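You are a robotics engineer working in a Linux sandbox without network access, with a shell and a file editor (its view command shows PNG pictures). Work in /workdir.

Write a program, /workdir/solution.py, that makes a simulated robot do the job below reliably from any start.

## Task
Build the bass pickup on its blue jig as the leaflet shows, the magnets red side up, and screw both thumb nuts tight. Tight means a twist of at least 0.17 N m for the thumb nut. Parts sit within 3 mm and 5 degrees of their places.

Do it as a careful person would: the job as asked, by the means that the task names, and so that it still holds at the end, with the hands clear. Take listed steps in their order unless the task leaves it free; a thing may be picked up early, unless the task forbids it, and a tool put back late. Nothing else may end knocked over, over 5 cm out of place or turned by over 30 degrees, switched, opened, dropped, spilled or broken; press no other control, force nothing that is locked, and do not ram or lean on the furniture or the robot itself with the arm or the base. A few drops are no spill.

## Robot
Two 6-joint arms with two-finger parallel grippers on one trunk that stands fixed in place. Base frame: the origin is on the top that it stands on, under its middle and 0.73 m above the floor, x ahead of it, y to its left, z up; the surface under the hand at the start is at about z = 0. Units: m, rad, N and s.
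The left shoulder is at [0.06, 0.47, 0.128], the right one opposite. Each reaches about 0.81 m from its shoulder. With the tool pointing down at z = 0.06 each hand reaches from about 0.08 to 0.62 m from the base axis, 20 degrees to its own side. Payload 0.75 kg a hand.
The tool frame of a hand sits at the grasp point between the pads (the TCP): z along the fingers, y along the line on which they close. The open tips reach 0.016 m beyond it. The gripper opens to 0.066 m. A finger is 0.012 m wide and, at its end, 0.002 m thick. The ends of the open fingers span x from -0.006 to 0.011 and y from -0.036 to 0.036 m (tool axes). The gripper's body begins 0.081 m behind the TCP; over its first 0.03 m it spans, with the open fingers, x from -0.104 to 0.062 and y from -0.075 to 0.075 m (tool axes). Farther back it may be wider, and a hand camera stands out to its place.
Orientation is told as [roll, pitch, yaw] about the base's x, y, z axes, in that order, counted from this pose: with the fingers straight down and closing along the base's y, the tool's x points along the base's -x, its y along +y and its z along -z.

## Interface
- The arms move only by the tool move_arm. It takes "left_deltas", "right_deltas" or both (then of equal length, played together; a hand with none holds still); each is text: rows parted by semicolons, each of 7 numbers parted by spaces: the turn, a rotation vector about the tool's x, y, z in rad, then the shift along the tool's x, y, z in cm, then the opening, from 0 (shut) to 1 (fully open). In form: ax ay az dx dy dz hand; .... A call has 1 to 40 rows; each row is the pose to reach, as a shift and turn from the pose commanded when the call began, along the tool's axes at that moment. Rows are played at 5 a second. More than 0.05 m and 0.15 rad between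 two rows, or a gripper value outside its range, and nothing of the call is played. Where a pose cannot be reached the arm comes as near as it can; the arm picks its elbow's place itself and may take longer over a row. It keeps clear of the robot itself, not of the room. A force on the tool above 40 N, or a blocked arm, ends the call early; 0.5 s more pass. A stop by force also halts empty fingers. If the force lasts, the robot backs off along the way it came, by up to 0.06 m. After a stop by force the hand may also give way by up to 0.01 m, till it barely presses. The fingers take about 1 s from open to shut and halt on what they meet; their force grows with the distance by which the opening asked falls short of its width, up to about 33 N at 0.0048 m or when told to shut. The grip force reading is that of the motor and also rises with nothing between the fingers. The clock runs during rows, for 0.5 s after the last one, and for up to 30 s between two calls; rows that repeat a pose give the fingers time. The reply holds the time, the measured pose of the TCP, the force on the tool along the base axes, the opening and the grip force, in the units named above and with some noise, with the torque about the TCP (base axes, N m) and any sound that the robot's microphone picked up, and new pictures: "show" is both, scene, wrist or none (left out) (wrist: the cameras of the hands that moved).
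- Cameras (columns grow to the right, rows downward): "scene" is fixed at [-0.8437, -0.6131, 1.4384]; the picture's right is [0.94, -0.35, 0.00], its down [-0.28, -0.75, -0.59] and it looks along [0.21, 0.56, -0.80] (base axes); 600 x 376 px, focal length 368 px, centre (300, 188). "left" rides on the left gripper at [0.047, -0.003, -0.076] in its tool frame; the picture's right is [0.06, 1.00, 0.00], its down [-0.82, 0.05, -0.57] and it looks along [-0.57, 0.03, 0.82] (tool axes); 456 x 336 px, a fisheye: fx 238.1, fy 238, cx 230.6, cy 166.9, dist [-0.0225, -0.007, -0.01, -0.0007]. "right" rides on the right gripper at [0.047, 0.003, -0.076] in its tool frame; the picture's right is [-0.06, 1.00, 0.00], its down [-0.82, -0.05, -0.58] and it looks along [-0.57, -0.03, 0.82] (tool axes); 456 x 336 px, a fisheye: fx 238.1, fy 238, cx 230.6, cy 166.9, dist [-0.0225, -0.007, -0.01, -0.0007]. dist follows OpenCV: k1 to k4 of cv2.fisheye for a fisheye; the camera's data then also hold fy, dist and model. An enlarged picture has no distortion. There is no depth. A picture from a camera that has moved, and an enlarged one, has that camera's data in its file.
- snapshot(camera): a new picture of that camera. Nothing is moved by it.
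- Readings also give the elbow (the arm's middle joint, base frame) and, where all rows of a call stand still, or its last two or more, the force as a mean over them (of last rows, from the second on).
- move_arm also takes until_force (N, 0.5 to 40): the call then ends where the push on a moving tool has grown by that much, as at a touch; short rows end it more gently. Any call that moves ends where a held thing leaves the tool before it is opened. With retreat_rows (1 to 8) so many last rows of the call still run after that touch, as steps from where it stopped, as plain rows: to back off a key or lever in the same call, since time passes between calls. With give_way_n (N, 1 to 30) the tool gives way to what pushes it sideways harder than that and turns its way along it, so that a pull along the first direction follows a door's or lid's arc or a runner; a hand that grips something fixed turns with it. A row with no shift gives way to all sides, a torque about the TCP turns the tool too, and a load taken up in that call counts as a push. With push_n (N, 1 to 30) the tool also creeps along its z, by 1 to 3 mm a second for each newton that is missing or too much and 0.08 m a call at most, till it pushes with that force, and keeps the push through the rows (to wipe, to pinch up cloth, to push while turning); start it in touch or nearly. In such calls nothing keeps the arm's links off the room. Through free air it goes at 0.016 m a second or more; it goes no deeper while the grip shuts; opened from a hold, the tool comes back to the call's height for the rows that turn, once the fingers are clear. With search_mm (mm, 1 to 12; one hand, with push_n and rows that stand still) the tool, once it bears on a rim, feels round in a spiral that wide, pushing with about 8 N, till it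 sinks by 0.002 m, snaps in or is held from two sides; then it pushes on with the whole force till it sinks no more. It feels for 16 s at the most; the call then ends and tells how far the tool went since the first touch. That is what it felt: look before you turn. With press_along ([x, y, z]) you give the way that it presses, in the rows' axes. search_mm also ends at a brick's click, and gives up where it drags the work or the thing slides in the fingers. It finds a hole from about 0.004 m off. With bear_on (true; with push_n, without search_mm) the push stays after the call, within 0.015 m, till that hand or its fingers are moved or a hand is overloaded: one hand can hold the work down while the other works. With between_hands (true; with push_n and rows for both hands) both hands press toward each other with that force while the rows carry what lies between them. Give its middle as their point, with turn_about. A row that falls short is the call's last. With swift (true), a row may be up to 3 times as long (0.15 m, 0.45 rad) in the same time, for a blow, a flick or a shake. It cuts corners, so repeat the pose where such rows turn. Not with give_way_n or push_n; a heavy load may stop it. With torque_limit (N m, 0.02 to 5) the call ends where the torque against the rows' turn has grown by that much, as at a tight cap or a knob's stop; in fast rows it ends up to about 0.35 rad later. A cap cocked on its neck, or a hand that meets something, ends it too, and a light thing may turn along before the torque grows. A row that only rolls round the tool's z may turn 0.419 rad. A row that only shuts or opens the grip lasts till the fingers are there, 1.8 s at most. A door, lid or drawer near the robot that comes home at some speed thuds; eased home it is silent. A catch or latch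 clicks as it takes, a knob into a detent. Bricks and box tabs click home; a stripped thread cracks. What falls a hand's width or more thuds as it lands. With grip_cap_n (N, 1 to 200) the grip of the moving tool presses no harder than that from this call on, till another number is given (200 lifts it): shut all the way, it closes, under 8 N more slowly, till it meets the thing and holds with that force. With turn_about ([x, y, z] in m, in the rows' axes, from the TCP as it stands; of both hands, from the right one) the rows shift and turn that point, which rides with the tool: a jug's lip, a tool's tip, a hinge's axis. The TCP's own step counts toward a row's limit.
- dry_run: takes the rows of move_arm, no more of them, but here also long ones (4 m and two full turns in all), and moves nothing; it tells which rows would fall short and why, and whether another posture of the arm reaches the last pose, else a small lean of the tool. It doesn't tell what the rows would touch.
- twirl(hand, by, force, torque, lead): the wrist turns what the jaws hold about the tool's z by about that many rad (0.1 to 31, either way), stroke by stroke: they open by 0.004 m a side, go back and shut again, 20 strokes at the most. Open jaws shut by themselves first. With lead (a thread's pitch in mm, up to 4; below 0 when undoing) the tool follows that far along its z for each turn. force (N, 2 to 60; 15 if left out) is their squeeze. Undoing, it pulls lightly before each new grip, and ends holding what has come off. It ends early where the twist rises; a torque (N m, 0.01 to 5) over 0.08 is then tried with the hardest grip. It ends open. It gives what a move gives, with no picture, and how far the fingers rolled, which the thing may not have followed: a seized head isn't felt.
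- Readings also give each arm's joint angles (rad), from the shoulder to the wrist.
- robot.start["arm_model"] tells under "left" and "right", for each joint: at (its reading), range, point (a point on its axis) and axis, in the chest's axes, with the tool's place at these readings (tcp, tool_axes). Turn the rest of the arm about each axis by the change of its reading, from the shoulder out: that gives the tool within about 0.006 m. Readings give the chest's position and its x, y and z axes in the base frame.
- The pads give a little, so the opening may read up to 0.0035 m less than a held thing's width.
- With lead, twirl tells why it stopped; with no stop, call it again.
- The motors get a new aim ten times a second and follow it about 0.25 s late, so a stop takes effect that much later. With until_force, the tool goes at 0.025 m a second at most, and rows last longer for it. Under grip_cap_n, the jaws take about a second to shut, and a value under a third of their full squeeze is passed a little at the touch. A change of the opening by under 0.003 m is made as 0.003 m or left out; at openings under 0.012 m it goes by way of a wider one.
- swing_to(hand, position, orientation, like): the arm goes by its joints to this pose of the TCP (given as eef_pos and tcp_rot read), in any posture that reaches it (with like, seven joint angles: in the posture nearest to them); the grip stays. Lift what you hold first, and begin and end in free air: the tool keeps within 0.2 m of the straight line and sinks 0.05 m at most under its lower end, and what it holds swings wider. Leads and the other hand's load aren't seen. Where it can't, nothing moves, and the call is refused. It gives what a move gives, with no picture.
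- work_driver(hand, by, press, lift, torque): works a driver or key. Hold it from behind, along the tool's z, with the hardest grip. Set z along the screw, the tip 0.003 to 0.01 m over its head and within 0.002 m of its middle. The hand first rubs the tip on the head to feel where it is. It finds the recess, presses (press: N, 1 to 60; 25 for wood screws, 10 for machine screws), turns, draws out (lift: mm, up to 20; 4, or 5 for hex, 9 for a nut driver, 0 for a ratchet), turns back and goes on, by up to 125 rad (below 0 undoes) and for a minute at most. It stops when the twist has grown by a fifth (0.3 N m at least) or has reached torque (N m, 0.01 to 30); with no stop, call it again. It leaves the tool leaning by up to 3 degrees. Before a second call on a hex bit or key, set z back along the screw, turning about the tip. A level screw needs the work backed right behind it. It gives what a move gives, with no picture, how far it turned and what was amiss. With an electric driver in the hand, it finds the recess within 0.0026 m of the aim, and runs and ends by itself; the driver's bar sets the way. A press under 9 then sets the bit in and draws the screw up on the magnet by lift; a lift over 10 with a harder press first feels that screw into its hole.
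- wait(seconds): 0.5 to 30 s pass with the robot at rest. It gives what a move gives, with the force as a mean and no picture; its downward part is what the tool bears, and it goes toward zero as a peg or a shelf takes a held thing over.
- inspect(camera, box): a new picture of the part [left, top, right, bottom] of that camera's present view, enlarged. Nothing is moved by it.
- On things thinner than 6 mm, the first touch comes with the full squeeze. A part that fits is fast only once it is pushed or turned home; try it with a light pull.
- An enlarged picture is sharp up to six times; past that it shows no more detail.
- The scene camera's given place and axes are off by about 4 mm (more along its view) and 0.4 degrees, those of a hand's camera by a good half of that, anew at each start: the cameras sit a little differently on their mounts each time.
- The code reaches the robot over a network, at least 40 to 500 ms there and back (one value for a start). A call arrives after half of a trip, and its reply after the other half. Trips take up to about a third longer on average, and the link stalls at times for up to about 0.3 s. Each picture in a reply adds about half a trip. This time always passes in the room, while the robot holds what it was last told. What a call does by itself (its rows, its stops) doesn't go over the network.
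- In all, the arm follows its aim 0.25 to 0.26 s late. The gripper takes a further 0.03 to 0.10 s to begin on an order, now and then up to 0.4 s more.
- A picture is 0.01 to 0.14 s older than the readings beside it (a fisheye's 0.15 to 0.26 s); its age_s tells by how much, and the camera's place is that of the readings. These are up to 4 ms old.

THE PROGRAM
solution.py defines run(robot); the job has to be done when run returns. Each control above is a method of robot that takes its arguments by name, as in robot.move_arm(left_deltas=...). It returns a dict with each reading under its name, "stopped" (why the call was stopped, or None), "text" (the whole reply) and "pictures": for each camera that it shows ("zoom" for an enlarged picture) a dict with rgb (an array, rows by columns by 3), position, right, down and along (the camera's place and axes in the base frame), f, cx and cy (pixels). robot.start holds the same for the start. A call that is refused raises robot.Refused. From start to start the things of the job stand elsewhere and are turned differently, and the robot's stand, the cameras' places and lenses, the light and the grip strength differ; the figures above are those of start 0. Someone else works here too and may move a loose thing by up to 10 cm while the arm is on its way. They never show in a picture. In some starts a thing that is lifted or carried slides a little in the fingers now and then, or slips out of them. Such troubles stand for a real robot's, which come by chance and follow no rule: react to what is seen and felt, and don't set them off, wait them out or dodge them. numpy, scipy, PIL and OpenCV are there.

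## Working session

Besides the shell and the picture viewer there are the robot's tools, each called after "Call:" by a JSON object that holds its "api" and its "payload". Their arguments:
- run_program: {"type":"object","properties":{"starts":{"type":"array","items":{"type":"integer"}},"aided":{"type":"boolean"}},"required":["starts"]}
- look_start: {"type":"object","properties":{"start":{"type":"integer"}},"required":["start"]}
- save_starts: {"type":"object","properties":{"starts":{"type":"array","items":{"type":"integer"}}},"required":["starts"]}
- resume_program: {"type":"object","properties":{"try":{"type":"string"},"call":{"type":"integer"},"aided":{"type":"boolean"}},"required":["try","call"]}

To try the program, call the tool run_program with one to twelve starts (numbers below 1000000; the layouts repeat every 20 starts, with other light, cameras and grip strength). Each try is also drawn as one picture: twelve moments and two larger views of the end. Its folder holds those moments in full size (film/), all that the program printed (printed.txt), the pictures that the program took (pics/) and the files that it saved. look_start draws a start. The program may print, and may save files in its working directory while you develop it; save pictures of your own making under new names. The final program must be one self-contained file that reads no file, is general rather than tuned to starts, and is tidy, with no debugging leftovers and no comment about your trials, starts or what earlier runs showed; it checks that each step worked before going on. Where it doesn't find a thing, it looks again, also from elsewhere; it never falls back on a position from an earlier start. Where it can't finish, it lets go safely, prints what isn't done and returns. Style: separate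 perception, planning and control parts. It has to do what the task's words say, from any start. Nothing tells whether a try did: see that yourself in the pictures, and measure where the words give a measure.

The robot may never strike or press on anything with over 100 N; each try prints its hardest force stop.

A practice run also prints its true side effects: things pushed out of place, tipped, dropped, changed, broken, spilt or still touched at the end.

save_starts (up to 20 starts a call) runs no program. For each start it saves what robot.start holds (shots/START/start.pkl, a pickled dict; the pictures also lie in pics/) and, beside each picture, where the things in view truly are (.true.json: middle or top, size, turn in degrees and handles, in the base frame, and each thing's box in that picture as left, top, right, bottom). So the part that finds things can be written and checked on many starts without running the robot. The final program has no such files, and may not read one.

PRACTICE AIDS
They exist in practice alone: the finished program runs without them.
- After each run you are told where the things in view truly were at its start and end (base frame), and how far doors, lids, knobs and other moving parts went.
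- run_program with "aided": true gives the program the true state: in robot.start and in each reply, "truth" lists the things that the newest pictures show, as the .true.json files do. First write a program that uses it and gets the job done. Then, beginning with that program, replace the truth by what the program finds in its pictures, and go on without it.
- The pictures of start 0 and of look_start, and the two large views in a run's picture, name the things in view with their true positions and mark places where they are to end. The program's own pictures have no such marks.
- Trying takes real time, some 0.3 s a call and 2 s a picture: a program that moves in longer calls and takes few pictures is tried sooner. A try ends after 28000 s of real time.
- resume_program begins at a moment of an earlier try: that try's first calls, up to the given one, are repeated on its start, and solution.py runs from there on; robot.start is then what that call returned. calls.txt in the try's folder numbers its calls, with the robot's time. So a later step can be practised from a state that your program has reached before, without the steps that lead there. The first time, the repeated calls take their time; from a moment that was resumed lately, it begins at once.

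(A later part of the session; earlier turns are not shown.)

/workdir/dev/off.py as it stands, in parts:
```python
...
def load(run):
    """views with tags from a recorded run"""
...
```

Call:
{"api": "run_program", "payload": {"starts": [0,2,16], "aided": true}}

```text
start 0: the program ran to its end; ended at 806 s after 235 calls; force stops 0; side effects: none; picture: runs/010_start0/film.png
truly, at the start (base frame, m): baseplate middle [0.23, 0.24, 0.021], turned -90.0 degrees; spacer frame middle [0.315, 0.24, 0.024], turned -90.0 degrees; bar magnet middle [0.388, 0.275, 0.023], turned -90.0 degrees; bar magnet middle [0.388, 0.205, 0.023], turned -90.0 degrees; wound coil middle [0.166, -0.162, 0.015], turned -98.0 degrees; wound coil middle [0.429, -0.203, 0.021], turned -92.0 degrees; pole piece middle [0.384, -0.043, 0.025], turned 57.0 degrees; pole piece middle [0.465, -0.234, 0.025], turned -45.0 degrees; pole piece middle [0.234, -0.257, 0.025], turned 106.0 degrees; pole piece middle [0.316, -0.244, 0.025], turned 46.0 degrees; pole piece middle [0.438, -0.102, 0.025], turned -175.0 degrees; pole piece middle [0.431, -0.139, 0.025], turned 178.0 degrees; pole piece middle [0.219, -0.128, 0.025], turned -166.0 degrees; pole piece middle [0.379, -0.271, 0.025], turned -151.0 degrees; pickup cover middle [0.428, 0.035, 0.02], turned -90.0 degrees; thumb nut middle [0.132, -0.059, 0.013], turned -101.0 degrees
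truly, at the end (base frame, m): baseplate middle [0.23, 0.24, 0.021], turned -90.0 degrees; spacer frame middle [0.315, 0.24, 0.024], turned -90.0 degrees; bar magnet middle [0.388, 0.275, 0.023], turned -90.0 degrees; bar magnet middle [0.388, 0.205, 0.023], turned -90.0 degrees; wound coil middle [0.166, -0.162, 0.015], turned -98.0 degrees; wound coil middle [0.441, -0.252, 0.021], turned -93.0 degrees; pole piece middle [0.384, -0.043, 0.025], turned 57.0 degrees; pole piece middle [0.234, -0.257, 0.025], turned 106.0 degrees; pole piece middle [0.316, -0.244, 0.025], turned 46.0 degrees; pole piece middle [0.219, -0.128, 0.025], turned -166.0 degrees; pole piece middle [0.379, -0.271, 0.025], turned -151.0 degrees; pickup cover middle [0.428, 0.035, 0.02], turned -90.0 degrees; thumb nut middle [0.132, -0.059, 0.013], turned -101.0 degrees; thumb nut middle [0.194, 0.113, 0.025], turned -112.0 degrees; pickup jig middle [0.32, 0.035, 0.04], turned -90.0 degrees; grey work board middle [0.44, 0.035, 0.011], turned -90.0 degrees

start 2: the program ran to its end; ended at 709 s after 226 calls; force stops 0; side effects: none; picture: runs/010_start2/film.png
truly, at the start (base frame, m): baseplate middle [0.23, 0.24, 0.021], turned -90.0 degrees; spacer frame middle [0.315, 0.24, 0.024], turned -90.0 degrees; bar magnet middle [0.388, 0.275, 0.023], turned -90.0 degrees; bar magnet middle [0.388, 0.205, 0.023], turned -90.0 degrees; wound coil middle [0.154, -0.126, 0.011], turned 98.0 degrees; wound coil middle [0.274, -0.17, 0.025], turned -90.0 degrees; pole piece middle [0.43, -0.237, 0.025], turned 38.0 degrees; pole piece middle [0.395, 0.006, 0.025], turned 110.0 degrees; pole piece middle [0.244, -0.21, 0.025], turned -23.0 degrees; pole piece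 middle [0.337, -0.29, 0.025], turned -120.0 degrees; pole piece middle [0.475, -0.249, 0.025], turned -26.0 degrees; pole piece middle [0.478, -0.019, 0.025], turned -90.0 degrees; pole piece middle [0.439, -0.105, 0.025], turned 106.0 degrees; pickup cover middle [0.375, 0.357, 0.02], turned -176.0 degrees; thumb nut middle [0.228, -0.027, 0.025], turned -38.0 degrees; thumb nut middle [0.2, 0.115, 0.025], turned 119.0 degrees
truly, at the end (base frame, m): baseplate middle [0.23, 0.24, 0.021], turned -90.0 degrees; spacer frame middle [0.315, 0.24, 0.024], turned -90.0 degrees; bar magnet middle [0.388, 0.275, 0.023], turned -90.0 degrees; bar magnet middle [0.388, 0.205, 0.023], turned -90.0 degrees; wound coil middle [0.154, -0.126, 0.011], turned 98.0 degrees; wound coil middle [0.274, -0.17, 0.025], turned -90.0 degrees; pole piece middle [0.43, -0.237, 0.025], turned 38.0 degrees; pole piece middle [0.395, 0.006, 0.025], turned 110.0 degrees; pole piece middle [0.244, -0.21, 0.025], turned -23.0 degrees; pole piece middle [0.337, -0.29, 0.025], turned -120.0 degrees; pole piece middle [0.478, -0.019, 0.025], turned -90.0 degrees; pole piece middle [0.418, -0.036, 0.025], turned -97.0 degrees; pickup cover middle [0.375, 0.357, 0.02], turned -176.0 degrees; thumb nut middle [0.228, -0.027, 0.025], turned -38.0 degrees; thumb nut middle [0.2, 0.115, 0.025], turned 119.0 degrees; pickup jig middle [0.32, 0.035, 0.04], turned -90.0 degrees

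start 16: the program ran to its end; ended at 772 s after 231 calls; force stops 0; side effects: none; picture: runs/010_start16/film.png
truly, at the start (base frame, m): baseplate middle [0.23, 0.24, 0.021], turned -90.0 degrees; spacer frame middle [0.315, 0.24, 0.024], turned -90.0 degrees; bar magnet middle [0.388, 0.275, 0.023], turned -90.0 degrees; bar magnet middle [0.388, 0.205, 0.023], turned -90.0 degrees; wound coil middle [0.288, -0.181, 0.024], turned -77.0 degrees; wound coil middle [0.141, -0.136, 0.009], turned -99.0 degrees; pole piece middle [0.44, 0.171, 0.025], turned 12.0 degrees; pole piece middle [0.436, -0.086, 0.025], turned -78.0 degrees; pole piece middle [0.238, -0.249, 0.025], turned 131.0 degrees; pole piece middle [0.278, -0.272, 0.025], turned 112.0 degrees; pole piece middle [0.382, 0.141, 0.025], turned -151.0 degrees; pole piece middle [0.467, 0.134, 0.025], turned 11.0 degrees; pole piece middle [0.36, -0.313, 0.025], turned -47.0 degrees; pole piece middle [0.404, -0.277, 0.025], turned -126.0 degrees; pickup cover middle [0.443, 0.022, 0.02], turned 76.0 degrees; thumb nut middle [0.156, 0.126, 0.013], turned -61.0 degrees
truly, at the end (base frame, m): baseplate middle [0.23, 0.24, 0.021], turned -90.0 degrees; spacer frame middle [0.315, 0.24, 0.024], turned -90.0 degrees; bar magnet middle [0.388, 0.275, 0.023], turned -90.0 degrees; bar magnet middle [0.388, 0.205, 0.023], turned -90.0 degrees; wound coil middle [0.288, -0.181, 0.024], turned -77.0 degrees; wound coil middle [0.141, -0.136, 0.009], turned -99.0 degrees; pole piece middle [0.44, 0.171, 0.025], turned 12.0 degrees; pole piece middle [0.436, -0.086, 0.025], turned -78.0 degrees; pole piece middle [0.238, -0.249, 0.025], turned 131.0 degrees; pole piece middle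 [0.278, -0.272, 0.025], turned 112.0 degrees; pole piece middle [0.382, 0.141, 0.025], turned -151.0 degrees; pole piece middle [0.467, 0.134, 0.025], turned 11.0 degrees; pole piece middle [0.36, -0.313, 0.025], turned -47.0 degrees; pole piece middle [0.404, -0.277, 0.025], turned -126.0 degrees; pickup cover middle [0.443, 0.022, 0.02], turned 76.0 degrees; thumb nut middle [0.156, 0.126, 0.013], turned -61.0 degrees
```

```bash
cd /workdir; grep -hE "settle|centre|unreach|real|Trace" runs/010_start*/dev.txt | cut -c1-200; sed -n 1,75p runs/010_start0/dev.txt | cut -c1-170
```

```text
[114 226s] centre [ 0.18 -5.11 14.83 -1.3  -5.58 -0.52] [ 0.13 -3.58 10.38 -0.91 -3.91 -0.36]
[119 252s] settle left 0 True [-0.   -0.08 -0.07] [-2.85  0.62  0.03] 7 31.3 [ 0.02 -5.19  7.52 -0.62 -1.65 -0.06]
[135 330s] settle left 1 False [ 0.22 -0.85 -0.82] [ 1.55 12.38 -1.07] 15 77.1 [ 0.12 -3.55  3.14  1.46 -2.25  0.25]
[138 338s] centre [-0.66  7.95 -1.78 -0.95 -1.37 -4.07] [-0.35  2.01  1.89  0.79 -3.21 -2.6 ]
[152 410s] settle left 2 False [ 0.62 -0.21 -2.19] [-3.76 -7.55  0.63] 16 77.6 [-0.25 -0.06  3.54  0.55 -3.28 -0.51]
[168 491s] settle left 3 False [ 0.55 -0.84 -0.11] [ 1.44 -1.75  0.05] 15 79.0 [ 2.23 -1.58  3.8   0.59 -1.26 -0.42]
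[172 505s] centre [ 1.03 -9.82  8.34  0.76  4.59 -4.48] [ 0.72 -6.88  5.84  0.54  3.21 -3.14]
[186 558s] settle right 0 False [-0.96  0.07  0.56] [2.83 1.34 2.78] 16 58.3 [ 2.25 -6.54  9.21  1.55 -1.75 -3.53]
[202 632s] settle right 1 False [-0.43 -0.91  1.82] [-6.   -7.13  1.29] 15 72.2 [  1.97 -13.46  16.64   1.14  -8.22  -0.79]
[205 639s] centre [ 1.77  3.73  1.48 -1.53 -7.56  1.66] [  3.21 -10.85  17.68   0.07 -13.51   0.38]
[219 723s] settle right 2 False [0.36 0.29 0.49] [ 2.13 -4.16 -0.98] 16 89.6 [  2.51 -16.31  20.63  -2.82 -11.51   2.3 ]
[235 806s] settle right 3 False [-0.37  0.35 -0.4 ] [-9.47 14.48 -5.7 ] 15 81.0 [  3.71 -13.41  15.65  -0.68  -9.06   0.92]
[235 806s] real 786 s
[61 116s] unreachable [0.45 0.02 0.08]
[63 120s] unreachable [0.44 0.02 0.07]
[63 120s] unreachable [0.41 0.04 0.09]
[107 206s] centre [-7.38 -4.45 -3.94  1.76  1.24 -7.87] [-5.16 -3.11 -2.75  1.24  0.86 -5.51]
[121 266s] settle left 0 False [-0.21 -0.01 -0.63] [-1.15  3.   -0.06] 16 65.5 [-6.75 -3.78 -1.01  0.52 -4.21 -7.17]
[137 336s] settle left 1 False [-0.26 -0.04  0.88] [ 5.47  4.24 -0.23] 15 68.5 [-7.14 -3.38 -1.91  2.67 -0.48 -8.09]
[140 343s] centre [-0.54  7.23 -5.66 -2.62  4.34 -0.08] [-7.52  1.68 -5.87  0.83  2.55 -8.15]
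[154 425s] settle left 2 False [-0.18  0.38  0.74] [4.24 2.24 0.76] 16 87.6 [-7.   -0.22 -6.01  2.43  0.47 -5.81]
[164 463s] settle left 3 True [0.03 0.04 0.02] [ 4.78 -2.29 -1.35] 9 36.7 [-6.52 -0.42 -2.1  -1.04 -1.44 -7.23]
[168 477s] centre [-4.02 -2.17 18.03  2.2  -7.9  -4.65] [-2.81 -1.52 12.62  1.54 -5.53 -3.25]
[182 548s] settle right 0 False [-1.58  0.21  0.44] [1.5  7.72 1.48] 16 75.7 [-2.66 -4.11 13.36  3.57 -7.53  0.05]
[198 628s] settle right 1 False [-0.78 -1.68  0.3 ] [-0.74  1.55 -1.08] 15 79.4 [ -1.75  -8.52  17.93   1.9  -10.8    0.99]
[201 636s] centre [ 0.49  8.06 -7.46 -0.63  4.15 -1.37] [-1.4  -2.88 12.71  1.46 -7.89  0.03]
[215 704s] settle right 2 False [-0.89 -1.68 -2.15] [-6.72  8.63  2.57] 16 74.5 [ -1.38 -10.37  19.65   2.09  -9.34   0.55]
[231 772s] settle right 3 False [-1.76 -0.81 -1.82] [-1.85  8.07  2.98] 15 66.1 [-2.1  -7.87 16.74  2.5  -9.41 -0.99]
[231 772s] real 766 s
[114 215s] centre [ 1.44  4.14  2.99  2.03 -0.96 -0.23] [ 1.01  2.9   2.09  1.42 -0.67 -0.16]
[126 277s] settle left 0 True [ 0.06  0.16 -0.42] [-1.63 -2.27 -1.37] 14 67.3 [-0.71 -1.26  4.58  1.78 -6.25  0.27]
[142 362s] settle left 1 False [ 0.05 -0.01  0.26] [ 5.05 -2.64 -3.59] 15 84.1 [ 0.16 -3.42  4.43 -1.3  -4.57 -1.87]
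[145 370s] centre [-1.12  7.33 -3.72  2.37  2.21 -1.76] [-0.62  1.71  1.83  0.36 -3.03 -3.11]
[159 443s] settle left 2 False [-0.13 -0.02  0.22] [-5.48  2.98  4.99] 16 79.3 [-0.36  1.24  3.36  1.12 -7.3  -2.18]
[175 520s] settle left 3 False [-0.6   0.23  0.98] [11.61  8.34 -0.6 ] 15 75.6 [-1.15 -2.68  4.47  1.67 -2.64 -3.28]
[179 535s] centre [  4.59  -1.44 -13.86   3.88   4.55   1.36] [ 3.21 -1.01 -9.7   2.71  3.18  0.95]
[193 584s] settle right 0 False [0.69 0.69 0.53] [2.38 6.6  0.5 ] 16 55.2 [  4.09  -7.34 -15.5    4.89   8.51  -1.21]
[203 628s] settle right 1 True [ 0.13  0.09 -0.45] [-5.4  -8.71  2.19] 9 42.3 [  4.39  -6.82 -17.31   4.36  10.26   0.17]
[206 635s] centre [ 0.59  4.91  1.61 -1.68 -6.13  0.95] [  4.8   -3.39 -16.18   3.18   5.97   0.84]
[210 659s] settle right 2 True [-0.07  0.09 -0.67] [-0.21  0.89 -1.34] 6 29.0 [  3.83  -3.44 -18.75   6.6    8.29   1.02]
[226 709s] settle right 3 False [-1.17 -0.73 -2.46] [-4.05  8.55  1.  ] 15 48.8 [  3.59  -4.6  -18.92   3.07   4.74  -1.86]
[226 709s] real 715 s
[114 226s] centre [ 0.18 -5.11 14.83 -1.3  -5.58 -0.52] [ 0.13 -3.58 10.38 -0.91 -3.91 -0.36]
[115 228s]     slip [ 0.    0.   -9.55  0.    0.    0.  ] [ 0.69 -0.18 -9.79 -1.   -3.    0.89]
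[115 228s]     [ 1.24 -2.36  1.74] 0.9481036396164607
[116 234s]     creep 5.0 [-0.4  9.   4.   2.5  2.5  3. ] [-1.36  1.36  0.29  5.39  1.15 -1.3 ]
[116 234s]     [-0.51  0.67 -1.2 ] 0.9303083281908746
[117 240s]     creep 5.0 [-4.03  2.41  4.   -0.96  2.5  -3.  ] [-0.1  -0.84  1.42 -0.06  1.65 -0.12]
[117 240s]     [ 0.17  0.59 -0.42] -0.13028645119212737
[118 246s]     creep 5.0 [-3.35  5.92 -4.   -1.13 -2.5  -2.55] [-0.61  1.26 -2.77 -0.78 -3.41  0.6 ]
[118 246s]     [ 0.5  -0.07 -0.43] -0.09574507991843867
[119 252s]     creep 5.0 [-0.    9.    4.    1.87  1.87 -3.  ] [ 0.35  2.08 -1.19 -0.17  5.8  -0.75]
[119 252s]     [-0.7   0.95 -0.61] -1.1576633008123516
[119 252s] settle left 0 True [-0.   -0.08 -0.07] [-2.85  0.62  0.03] 7 31.3 [ 0.02 -5.19  7.52 -0.62 -1.65 -0.06]
[122 261s]     creep 5.0 [-0.74 -1.01  4.    2.5   2.5   3.  ] [-0.25 -1.4   3.68  3.67 -0.55  1.15]
[122 261s]     [-0.31  0.45  0.16] 3.0360974257932964
[123 267s]     creep 5.0 [-4.5  -3.62 -3.   -1.87 -2.   -0.08] [-1.74  0.94 -5.61 -1.6  -6.11 -3.36]
[123 267s]     [0.72 0.05 0.53] 0.948889878523319
[124 269s]     slip [ 0.   -4.3  10.06 -0.    0.    2.79] [-0.26  0.17  2.04  0.14  4.55  2.62]
[124 269s]     [-1.8   2.02 -0.61] 2.863528936052415
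[125 275s]     creep 5.0 [4.5  7.81 2.25 1.87 1.87 2.25] [ 1.09  5.06 -2.19  1.15  6.52  0.8 ]
[125 275s]     [-1.08  0.55  0.06] -0.04495658598444846
[126 281s]     creep 5.0 [-0.78 -6.75 -1.69 -1.07  0.32 -0.23] [-0.16 -0.38 -9.51 -0.94  7.24  0.82]
[126 281s]     [ 0.19 -0.08  1.92] 0.04027518679280112
[127 287s]     creep 5.0 [ 0.73  6.75  1.27  1.87  1.05 -1.16] [ 0.61  1.3  -0.51  0.13  3.69  0.54]
[127 287s]     [-0.58  0.71 -1.05] -0.7370084052051776
[128 291s]     creep 3.0 [-2.28  6.75  1.27 -1.15  0.69 -2.25] [-0.47  0.89 -1.19  1.4   2.04 -0.72]
[128 291s]     [ 0.09  0.19 -0.57] -0.6820442278956999
[129 295s]     creep 3.0 [-3.41  6.75 -1.27 -1.63 -0.79 -2.25] [-0.   -0.18  0.98 -0.56 -4.36  0.15]
[129 295s]     [ 0.25  0.07 -0.48] -0.6717973717686981
[130 301s]     creep 5.0 [-1.63  6.75  1.27  0.79  0.59 -2.25] [-0.5  -1.36  6.73  0.53 -1.82 -0.52]
[130 301s]     [-0.22  0.65 -0.27] -0.7400237711256663
[131 307s]     creep 5.0 [ 0.94 -5.06 -0.95 -1.87 -0.59 -2.19] [ 0.48 -0.13 -0.77 -2.77 -0.41 -1.08]
[131 307s]     [ 0.36 -0.64  1.01] -0.8302445887226809
[132 313s]     creep 5.0 [ 3.29 -5.06 -0.95  1.19 -0.59  2.25] [ 0.24  1.77 -4.78  5.9   2.44  0.26]
[132 313s]     [-0.14 -0.55  0.73] 1.2251678445162455
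[133 318s]     creep 5.0 [-4.5   0.37  0.71 -1.05  0.44 -2.25] [ 0.13 -1.12  2.93 -0.98 -4.44  1.34]
[133 318s]     [0.79 0.76 0.21] 0.18374105637704113
[134 324s]     creep 5.0 [-4.5   0.96  0.53 -1.05  0.33 -2.25] [-0.6   1.15 -1.62 -0.    0.46 -0.61]
[134 324s]     [0.54 0.9  0.52] -0.8858283589912251
[135 330s]     creep 5.0 [-4.5   3.47  0.53 -1.05  0.33 -2.25] [-1.77  0.14  0.41  2.24 -0.67 -4.12]
[135 330s]     [0.14 1.01 0.63] -0.8753050818648532
[135 330s] settle left 1 False [ 0.22 -0.85 -0.82] [ 1.55 12.38 -1.07] 15 77.1 [ 0.12 -3.55  3.14  1.46 -2.25  0.25]
[138 338s] centre [-0.66  7.95 -1.78 -0.95 -1.37 -4.07] [-0.35  2.01  1.89  0.79 -3.21 -2.6 ]
[139 340s]     slip [ 0.   -7.91  2.76  0.    0.    3.28] [-0.08 -8.19  8.69  0.18 -2.62  3.93]
[139 340s]     [-0.66  0.01  3.26] 3.63649323345598
[140 346s]     creep 5.0 [ 4.5  -9.   -4.    1.88 -2.5   0.35] [ 0.26 -1.53 -0.6   1.95  0.93 -0.21]
[140 346s]     [ 0.23 -1.25  1.85] -0.41803364837712625
[141 352s]     creep 5.0 [ 0.93 -9.   -4.   -2.5  -2.5  -1.4 ] [ 1.26 -2.7   0.03 -1.77 -4.2  -0.27]
[141 352s]     [ 0.65 -0.88  0.95] -0.42322152492149656
[142 355s]     creep 2.0 [-4.5   8.42 -0.75 -2.5  -0.28  3.  ] [-0.52  1.22 -0.66  0.54  4.45  1.26]
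[142 355s]     [ 0.18  0.14 -0.32] 1.5367986420142783
[143 361s]     creep 5.0 [ 0.11 -5.89 -4.   -2.5  -1.41 -1.64] [ 0.39 -1.83 -0.35 -3.36 -2.08  1.17]
[143 361s]     [ 0.59 -0.66  0.06] -0.3831316707069789
[144 367s]     creep 5.0 [ 4.28  9.   -3.38  0.87 -1.41  1.6 ] [ 0.69  1.61 -0.96  0.72  2.1   0.49]
[144 367s]     [-0.26 -0.41 -0.91] -0.355723934907398
[145 373s]     creep 5.0 [ 0.42  3.42 -4.   -1.67 -1.05 -0.92] [-0.13 -0.26 -1.3   1.06 -0.17 -0.36]
[145 373s]     [ 0.3  -0.37 -0.42] -0.32606091005630994
[146 379s]     creep 5.0 [-1.85  9.   -1.3  -0.73 -1.05 -2.36] [ 0.48  1.12 -0.12 -1.05  0.73  0.7 ]
[146 379s]     [ 0.19  0.09 -0.92] -0.3427791780712616
[147 385s]     creep 5.0 [-1.76  6.53 -4.   -0.84 -1.05 -2.18] [-1.67  0.24 -0.4   0.01  0.11 -1.68]
[147 385s]     [ 0.3  -0.07 -0.42] -0.31193776868288126
[148 391s]     creep 5.0 [ 4.5   6.34 -3.36  1.87 -0.31  2.05] [ 1.31 -0.44  1.43 -1.25 -2.89 -0.34]
[148 391s]     [-0.4  -0.46 -0.42] -0.30825965562963864
[149 397s]     creep 5.0 [1.6  1.25 1.55 1.87 0.11 3.  ] [-0.19  1.62 -1.67  1.77  1.07 -0.6 ]
[149 397s]     [-0.27 -0.05 -0.21] 1.6493997173073962
[150 402s]     creep 5.0 [-1.54 -1.54  3.    1.87  0.79  3.  ] [-0.2   0.89  0.6   0.83 -6.76  1.78]
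[150 402s]     [-0.11  0.26  0.08] 1.6387620478356713
[151 404s]     slip [-0.   -4.77  6.1   0.    0.   -0.  ] [ 0.9  -0.76  8.09 -0.38 -2.84  1.08]
[151 404s]     [-0.78  1.39  0.7 ] -0.531314243556779
[152 410s]     creep 5.0 [-4.31 -9.   -3.   -1.87  0.59 -3.  ] [-0.72 -1.05  0.08 -2.49 -2.8  -0.08]
[152 410s]     [0.5  0.16 2.67] -0.6100763377663251
[152 410s] settle left 2 False [ 0.62 -0.21 -2.19] [-3.76 -7.55  0.63] 16 77.6 [-0.25 -0.06  3.54  0.55 -3.28 -0.51]
[155 415s]     slip [-0.   -4.61  4.81  0.   -0.    0.  ] [-0.04 -1.31  1.85 -1.01  1.21  0.15]
[155 415s]     [-0.    1.44  1.  ] 1.8914181199369913
[156 421s]     creep 5.0 [-4.5  -8.67  4.   -2.38  2.5   3.  ] [-0.34 -1.09  0.78  0.01  0.35  1.65]
[156 421s]     [0.21 0.68 0.9 ] 1.9322615766835418
```

```bash
cd /workdir; sed -n 78,97p runs/008_start2/solution.py | cut -c1-240; python3 - <<'E'
import pickle,numpy as np
L=pickle.load(open('runs/008_start2/log.pkl','rb'));print(type(L),len(L),type(L[1]),[type(x) for x in L[1]] if not isinstance(L[1],dict) else L[1].keys())
E
cat runs/008_start2/printed.txt | head -5
```

```text
            pp,RR,Jm=s.fk(q,True); e=np.r_[p-pp,rv(R@RR.T)]
            if np.abs(e).max()<1e-8: break
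            q+=np.clip(np.linalg.solve(Jm.T@Jm+1e-8*np.eye(6),Jm.T@e),-.3,.3)
        return q
def run(robot):
    A = {s: Arm(robot, s) for s in ('left', 'right')}
    K = {s: Kin(robot.start, s) for s in A}
    P = {'left': [0.32, 0.12, 0.09], 'right': [0.32, -0.2, 0.09]}
    Y = {'left': -1.57, 'right': 1.57}
    q0 = {}
    for s in A:
        A[s].go(P[s], rpy2R([0, 0, Y[s]])); q0[s] = K[s].ik(np.array(P[s]), rpy2R([0, 0, Y[s]]), A[s].q[J])
    def both(dqs, tag):
        kw = {}
        for s in A:
            poses = [(*K[s].fk(q0[s] + d), 1) for d in dqs]
            kw[s + '_deltas'] = A[s].rows(poses); A[s].cp, A[s].cR = poses[-1][:2]
        r = robot.move_arm(**kw)
        LOG.append(dict(tag=tag, dq=dqs[-1], q0=q0, r={k: v for k, v in r.items() if k not in ('pictures', 'truth')}))
    sg = np.array([1, 1, -1, 1, 1, 1.])
<class 'list'> 38 <class 'dict'> dict_keys(['tag', 'side', 'cp', 'cR', 'r'])
```

```bash
cd /workdir; ls; ls src dev runs; wc -l src/*.py dev/*.py
```

```text
build.py
dev
exp
mont.py
pics
runs
shots
solution.py
src
start0
tools_list.py
view
dev:
a.py
cal.py
cal0.pkl
cal1.pkl
cal2.pkl
cal6.pkl
common.py
dims.py
e6.py
e7.py
fing.py
harness.py
off.py
recon.py
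recon2.py
sol.py

runs:
002_start1
003_start0
004_start0
005_start0
005_start13
006_start0
006_start21
006_start42
007_start2
008_start2
009_start0
009_start1
009_start2
009_start6
010_start0
010_start16
010_start2

src:
00_head.py
10_parts.py
20_vision.py
30_kin.py
35_calib.py
50_arm.py
  104 src/00_head.py
  148 src/10_parts.py
  196 src/20_vision.py
   91 src/30_kin.py
   42 src/35_calib.py
  188 src/50_arm.py
    7 dev/a.py
   31 dev/cal.py
   39 dev/common.py
   45 dev/dims.py
   46 dev/e6.py
   23 dev/e7.py
   38 dev/fing.py
   29 dev/harness.py
   34 dev/off.py
   23 dev/recon.py
   35 dev/recon2.py
  769 dev/sol.py
 1888 total
```

```bash
cd /workdir; cat src/00_head.py src/10_parts.py
```

```text
"""Builds the bass pickup on its jig with two soft arms and their hand cameras.

The file has five parts: geometry, part models, perception, planning and control,
followed by the job itself. Poses are 4 x 4 matrices in the base frame, lengths in m.
"""
import itertools
from dataclasses import dataclass, field
from functools import cached_property, lru_cache, partial

import cv2
import numpy as np
from scipy.optimize import least_squares, lsq_linear
from scipy.spatial import ConvexHull
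from scipy.spatial.transform import Rotation

# ======================================================================================
# Geometry
# ======================================================================================

MM = 1e-3
DEG = np.pi / 180
UP = np.array([0.0, 0.0, 1.0])
TOOL_DOWN = np.diag([-1.0, 1.0, -1.0])


def pose(rotation=None, position=(0, 0, 0)):
    m = np.eye(4)
    if rotation is not None:
        m[:3, :3] = rotation
    m[:3, 3] = position
    return m


def shift(x=0.0, y=0.0, z=0.0):
    return pose(None, (x, y, z))


def turn(rotvec):
    return pose(cv2.Rodrigues(np.array(rotvec, float))[0])


def rot_x(angle):
    return turn((angle, 0, 0))


def rot_y(angle):
    return turn((0, angle, 0))


def rot_z(angle):
    return turn((0, 0, angle))


def inverse(m):
    return pose(m[:3, :3].T, -m[:3, :3].T @ m[:3, 3])


def nudge(six):
    """The pose with this shift and rotation vector."""
    return pose(turn(six[3:6])[:3, :3], six[:3])


def rotvec_of(m):
    return Rotation.from_matrix(m[:3, :3]).as_rotvec()


def difference(a, b):
    """The shift and rotation vector that lead from a to b, along a's axes."""
    step = inverse(a) @ b
    return np.r_[step[:3, 3], rotvec_of(step)]


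def carry(m, points):
    return np.asarray(points) @ m[:3, :3].T + m[:3, 3]


def unit(v):
    return v / (np.linalg.norm(v, axis=-1, keepdims=True) + 1e-12)


def heading(m):
    return np.arctan2(m[1, 0], m[0, 0])


def tilt(m):
    return np.arccos(np.clip(m[2, 2], -1, 1))


def wrap(angle):
    return (angle + np.pi) % (2 * np.pi) - np.pi


def level(m):
    """The upright pose with the same place and heading."""
    return shift(*m[:3, 3]) @ rot_z(heading(m))


def gap(a, b):
    return np.linalg.norm(a[:3, 3] - b[:3, 3])


def raised(m, height):
    return shift(z=height) @ m


# ======================================================================================
# Part models. A part's origin is the middle of its top face, x runs along its length.
# ======================================================================================

BOARD_TOP = 12 * MM
STUD_X = 60 * MM
POLE_X = np.array([-28.5, -9.5, 9.5, 28.5]) * MM
ROW_Y = 11.6 * MM
PEG_X = 39.5 * MM
SLOT_X = 19.5 * MM


def segment(a, b, contrast=0, rim=False, spacing=2 * MM):
    """Edge samples: point, tangent, contrast (1: the face on the left is the brighter one),
    and whether they show only as a rim against what lies behind the part."""
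    a, b = np.array(a, float), np.array(b, float)
    count = max(3, round(np.linalg.norm(b - a) / spacing))
    share = (np.arange(count)[:, None] + 0.75) / (count + 0.5)
    return np.c_[a + share * (b - a), np.tile([*unit(b - a), contrast, rim], (count, 1))]


def rectangle(half_x, half_y, z, x=0.0, hole=False, **kind):
    corners = [(x + sx * half_x, sy * half_y, z) for sx, sy in ((-1, -1), (1, -1), (1, 1), (-1, 1))]
    corners = corners[::-1] if hole else corners
    return np.vstack([segment(a, b, **kind) for a, b in zip(corners, corners[1:] + corners[:1])])


def uprights(half_x, half_y, top, bottom, **kind):
    return np.vstack([segment((sx * half_x, sy * half_y, top), (sx * half_x, sy * half_y, bottom), **kind)
                      for sx in (-1, 1) for sy in (-1, 1)])


def circle(x, y, z, radius, count=16, hole=False, contrast=0, rim=False):
    a = (np.arange(count) + 0.5) * 2 * np.pi / count
    way = -1 if hole else 1
    return np.c_[x + radius * np.cos(a), y + radius * np.sin(a), np.full(count, z),
                 -way * np.sin(a), way * np.cos(a), np.tile([0, contrast, rim], (count, 1))]


def block(half_x, half_y, top, bottom, x=0.0):
    """Corners of a box."""
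    return np.array(list(itertools.product((x - half_x, x + half_x), (-half_y, half_y), (top, bottom))))


def drum(radius, top, bottom, x=0.0):
    """Corners of a prism that stands for a cylinder."""
    return np.vstack([circle(x, 0, z, radius)[:, :3] for z in (top, bottom)])


def bounding_planes(corners):
    """Rows (normal, offset) with normal . p + offset <= 0 inside the corners' hull."""
    return np.unique(np.round(ConvexHull(corners).equations, 7), axis=0)


def moved_planes(m, planes):
    return planes @ inverse(m)


def blocked(points, eye, planes, margin):
    """Which points the convex body, grown by the margin, hides from the eye."""
    at_point = points @ planes[:, :3].T + planes[:, 3] - margin
    at_eye = planes[:, :3] @ eye + planes[:, 3] - margin
    with np.errstate(divide="ignore", invalid="ignore"):
        crossing = at_point / (at_point - at_eye)
    enter = np.where((at_point > 0) & (at_eye <= 0), crossing, 0.0).max(axis=1)
    leave = np.where((at_point <= 0) & (at_eye > 0), crossing, 1.0).min(axis=1)
    return (enter < leave) & ~((at_point > 0) & (at_eye > 0)).any(axis=1)


class Shape:
    """A part as the cameras see it (edges, round flanks) and as fingers meet it (convex lumps)."""

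    def __init__(self, name, edges, lumps, flanks=(), tone="colour"):
        self.name = name
        self.edges = np.vstack(edges)
        self.flanks = flanks
        self.lumps = lumps
        self.tone = tone
        self.solids = [bounding_planes(lump) for lump in lumps]
        self.corners = np.vstack(lumps)
        self.middle = (self.corners.min(axis=0) + self.corners.max(axis=0)) / 2
        self.height = -self.corners[:, 2].min()

    def outline(self, eye):
        """The edges that can be seen from the eye, which is given in the part's frame."""
        edges = [self.edges]
        for x, radius, top, bottom in self.flanks:
            towards = eye[:2] - (x, 0)
            spread = np.arccos(min(1.0, radius / (np.linalg.norm(towards) + 1e-9)))
            if spread > 0.3:
                for side in (-1, 1):
                    a = np.arctan2(towards[1], towards[0]) + side * spread
                    px, py = x + radius * np.cos(a), radius * np.sin(a)
                    edges.append(segment((px, py, top), (px, py, bottom), spacing=1.2 * MM))
        edges = np.vstack(edges)
        probes = edges[:, :3] + 3 * MM * edges[:, 7:] * unit(edges[:, :3] - eye)
        hidden = np.zeros(len(edges), bool)
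        for planes in self.solids:
            hidden |= blocked(probes, eye, planes, -0.08 * MM)
        return edges[~hidden]


JIG = Shape(
    "jig",
    [rectangle(85.1 * MM, 45.1 * MM, z, contrast=1, rim=True, spacing=3 * MM) for z in (0, -19 * MM)]
    + [circle(x, 0, 27.1 * MM, 3.1 * MM, 10, contrast=-1, rim=True) for x in (-STUD_X, STUD_X)],
    [block(85.1 * MM, 45.1 * MM, 0, -19 * MM)]
    + [drum(3 * MM, 27.1 * MM, 0, x) for x in (-STUD_X, STUD_X)],
    [(x, 3.1 * MM, 26 * MM, 17 * MM) for x in (-STUD_X, STUD_X)], tone="blue")

HOLDER = Shape(
    "wooden holder",
    [rectangle(87.5 * MM, 42 * MM, 0, spacing=3 * MM)]
    + [circle(x * MM, y * MM, 0, 5.25 * MM, 16, True, 1) for x in (-67.5, -22.5, 22.5, 67.5) for y in (-25, 25)],
    [block(87.5 * MM, 42 * MM, 0, -8 * MM)])

FRAME = Shape(
    "spacer frame",
    [rectangle(70 * MM, 25 * MM, 0, contrast=1, spacing=3 * MM)]
    + [circle(x, y, 0, 5.1 * MM, 16, True, 1) for x in POLE_X for y in (-ROW_Y, ROW_Y)]
    + [circle(x, y, 0, 2.2 * MM, 8, True, 1) for x in (-PEG_X, PEG_X) for y in (-ROW_Y, ROW_Y)]
    + [circle(x, 0, 0, 3.25 * MM, 12, True, 1) for x in (-STUD_X, STUD_X)]
    + [rectangle(17.35 * MM, 4.35 * MM, 0, x, True, contrast=1) for x in (-SLOT_X, SLOT_X)],
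    [block(70 * MM, 25 * MM, 0, -8 * MM)])

FINGERTIP = np.array([3.55, 0, 16.0]) * MM      # midway between the fingers' ends, in the tool frame


def finger_corner(width, side, near, outer, back):
    """A corner of a wedge finger's cross-section, so far back from its end."""
    x = 5.0 * MM + 0.19 * back if near else -5.0 * MM - 0.355 * back
    y = width / 2 - 0.1 * MM + 0.1 * back + outer * (1.7 * MM + 0.375 * back)
    return FINGERTIP + (x, side * y, -back)


@lru_cache(maxsize=256)
def fingers(width):
    """Both fingers at this opening, in the tool frame."""
    edges, lumps = [], []
    for side in (-1, 1):
        corner = partial(finger_corner, width, side)
        edges += [segment(corner(1, 0, 0), corner(0, 0, 0), spacing=0.8 * MM),
                  segment(corner(1, 0, 0), corner(1, 1, 0)),
                  segment(corner(0, 0, 0), corner(0, 0, 35 * MM), spacing=1.2 * MM),
                  segment(corner(1, 1, 0), corner(1, 1, 25 * MM), spacing=1.2 * MM)]
        lumps.append(np.array([corner(*c) for c in itertools.product((0, 1), (0, 1), (0, 75 * MM))]))
    return Shape("fingers", edges, lumps)
```

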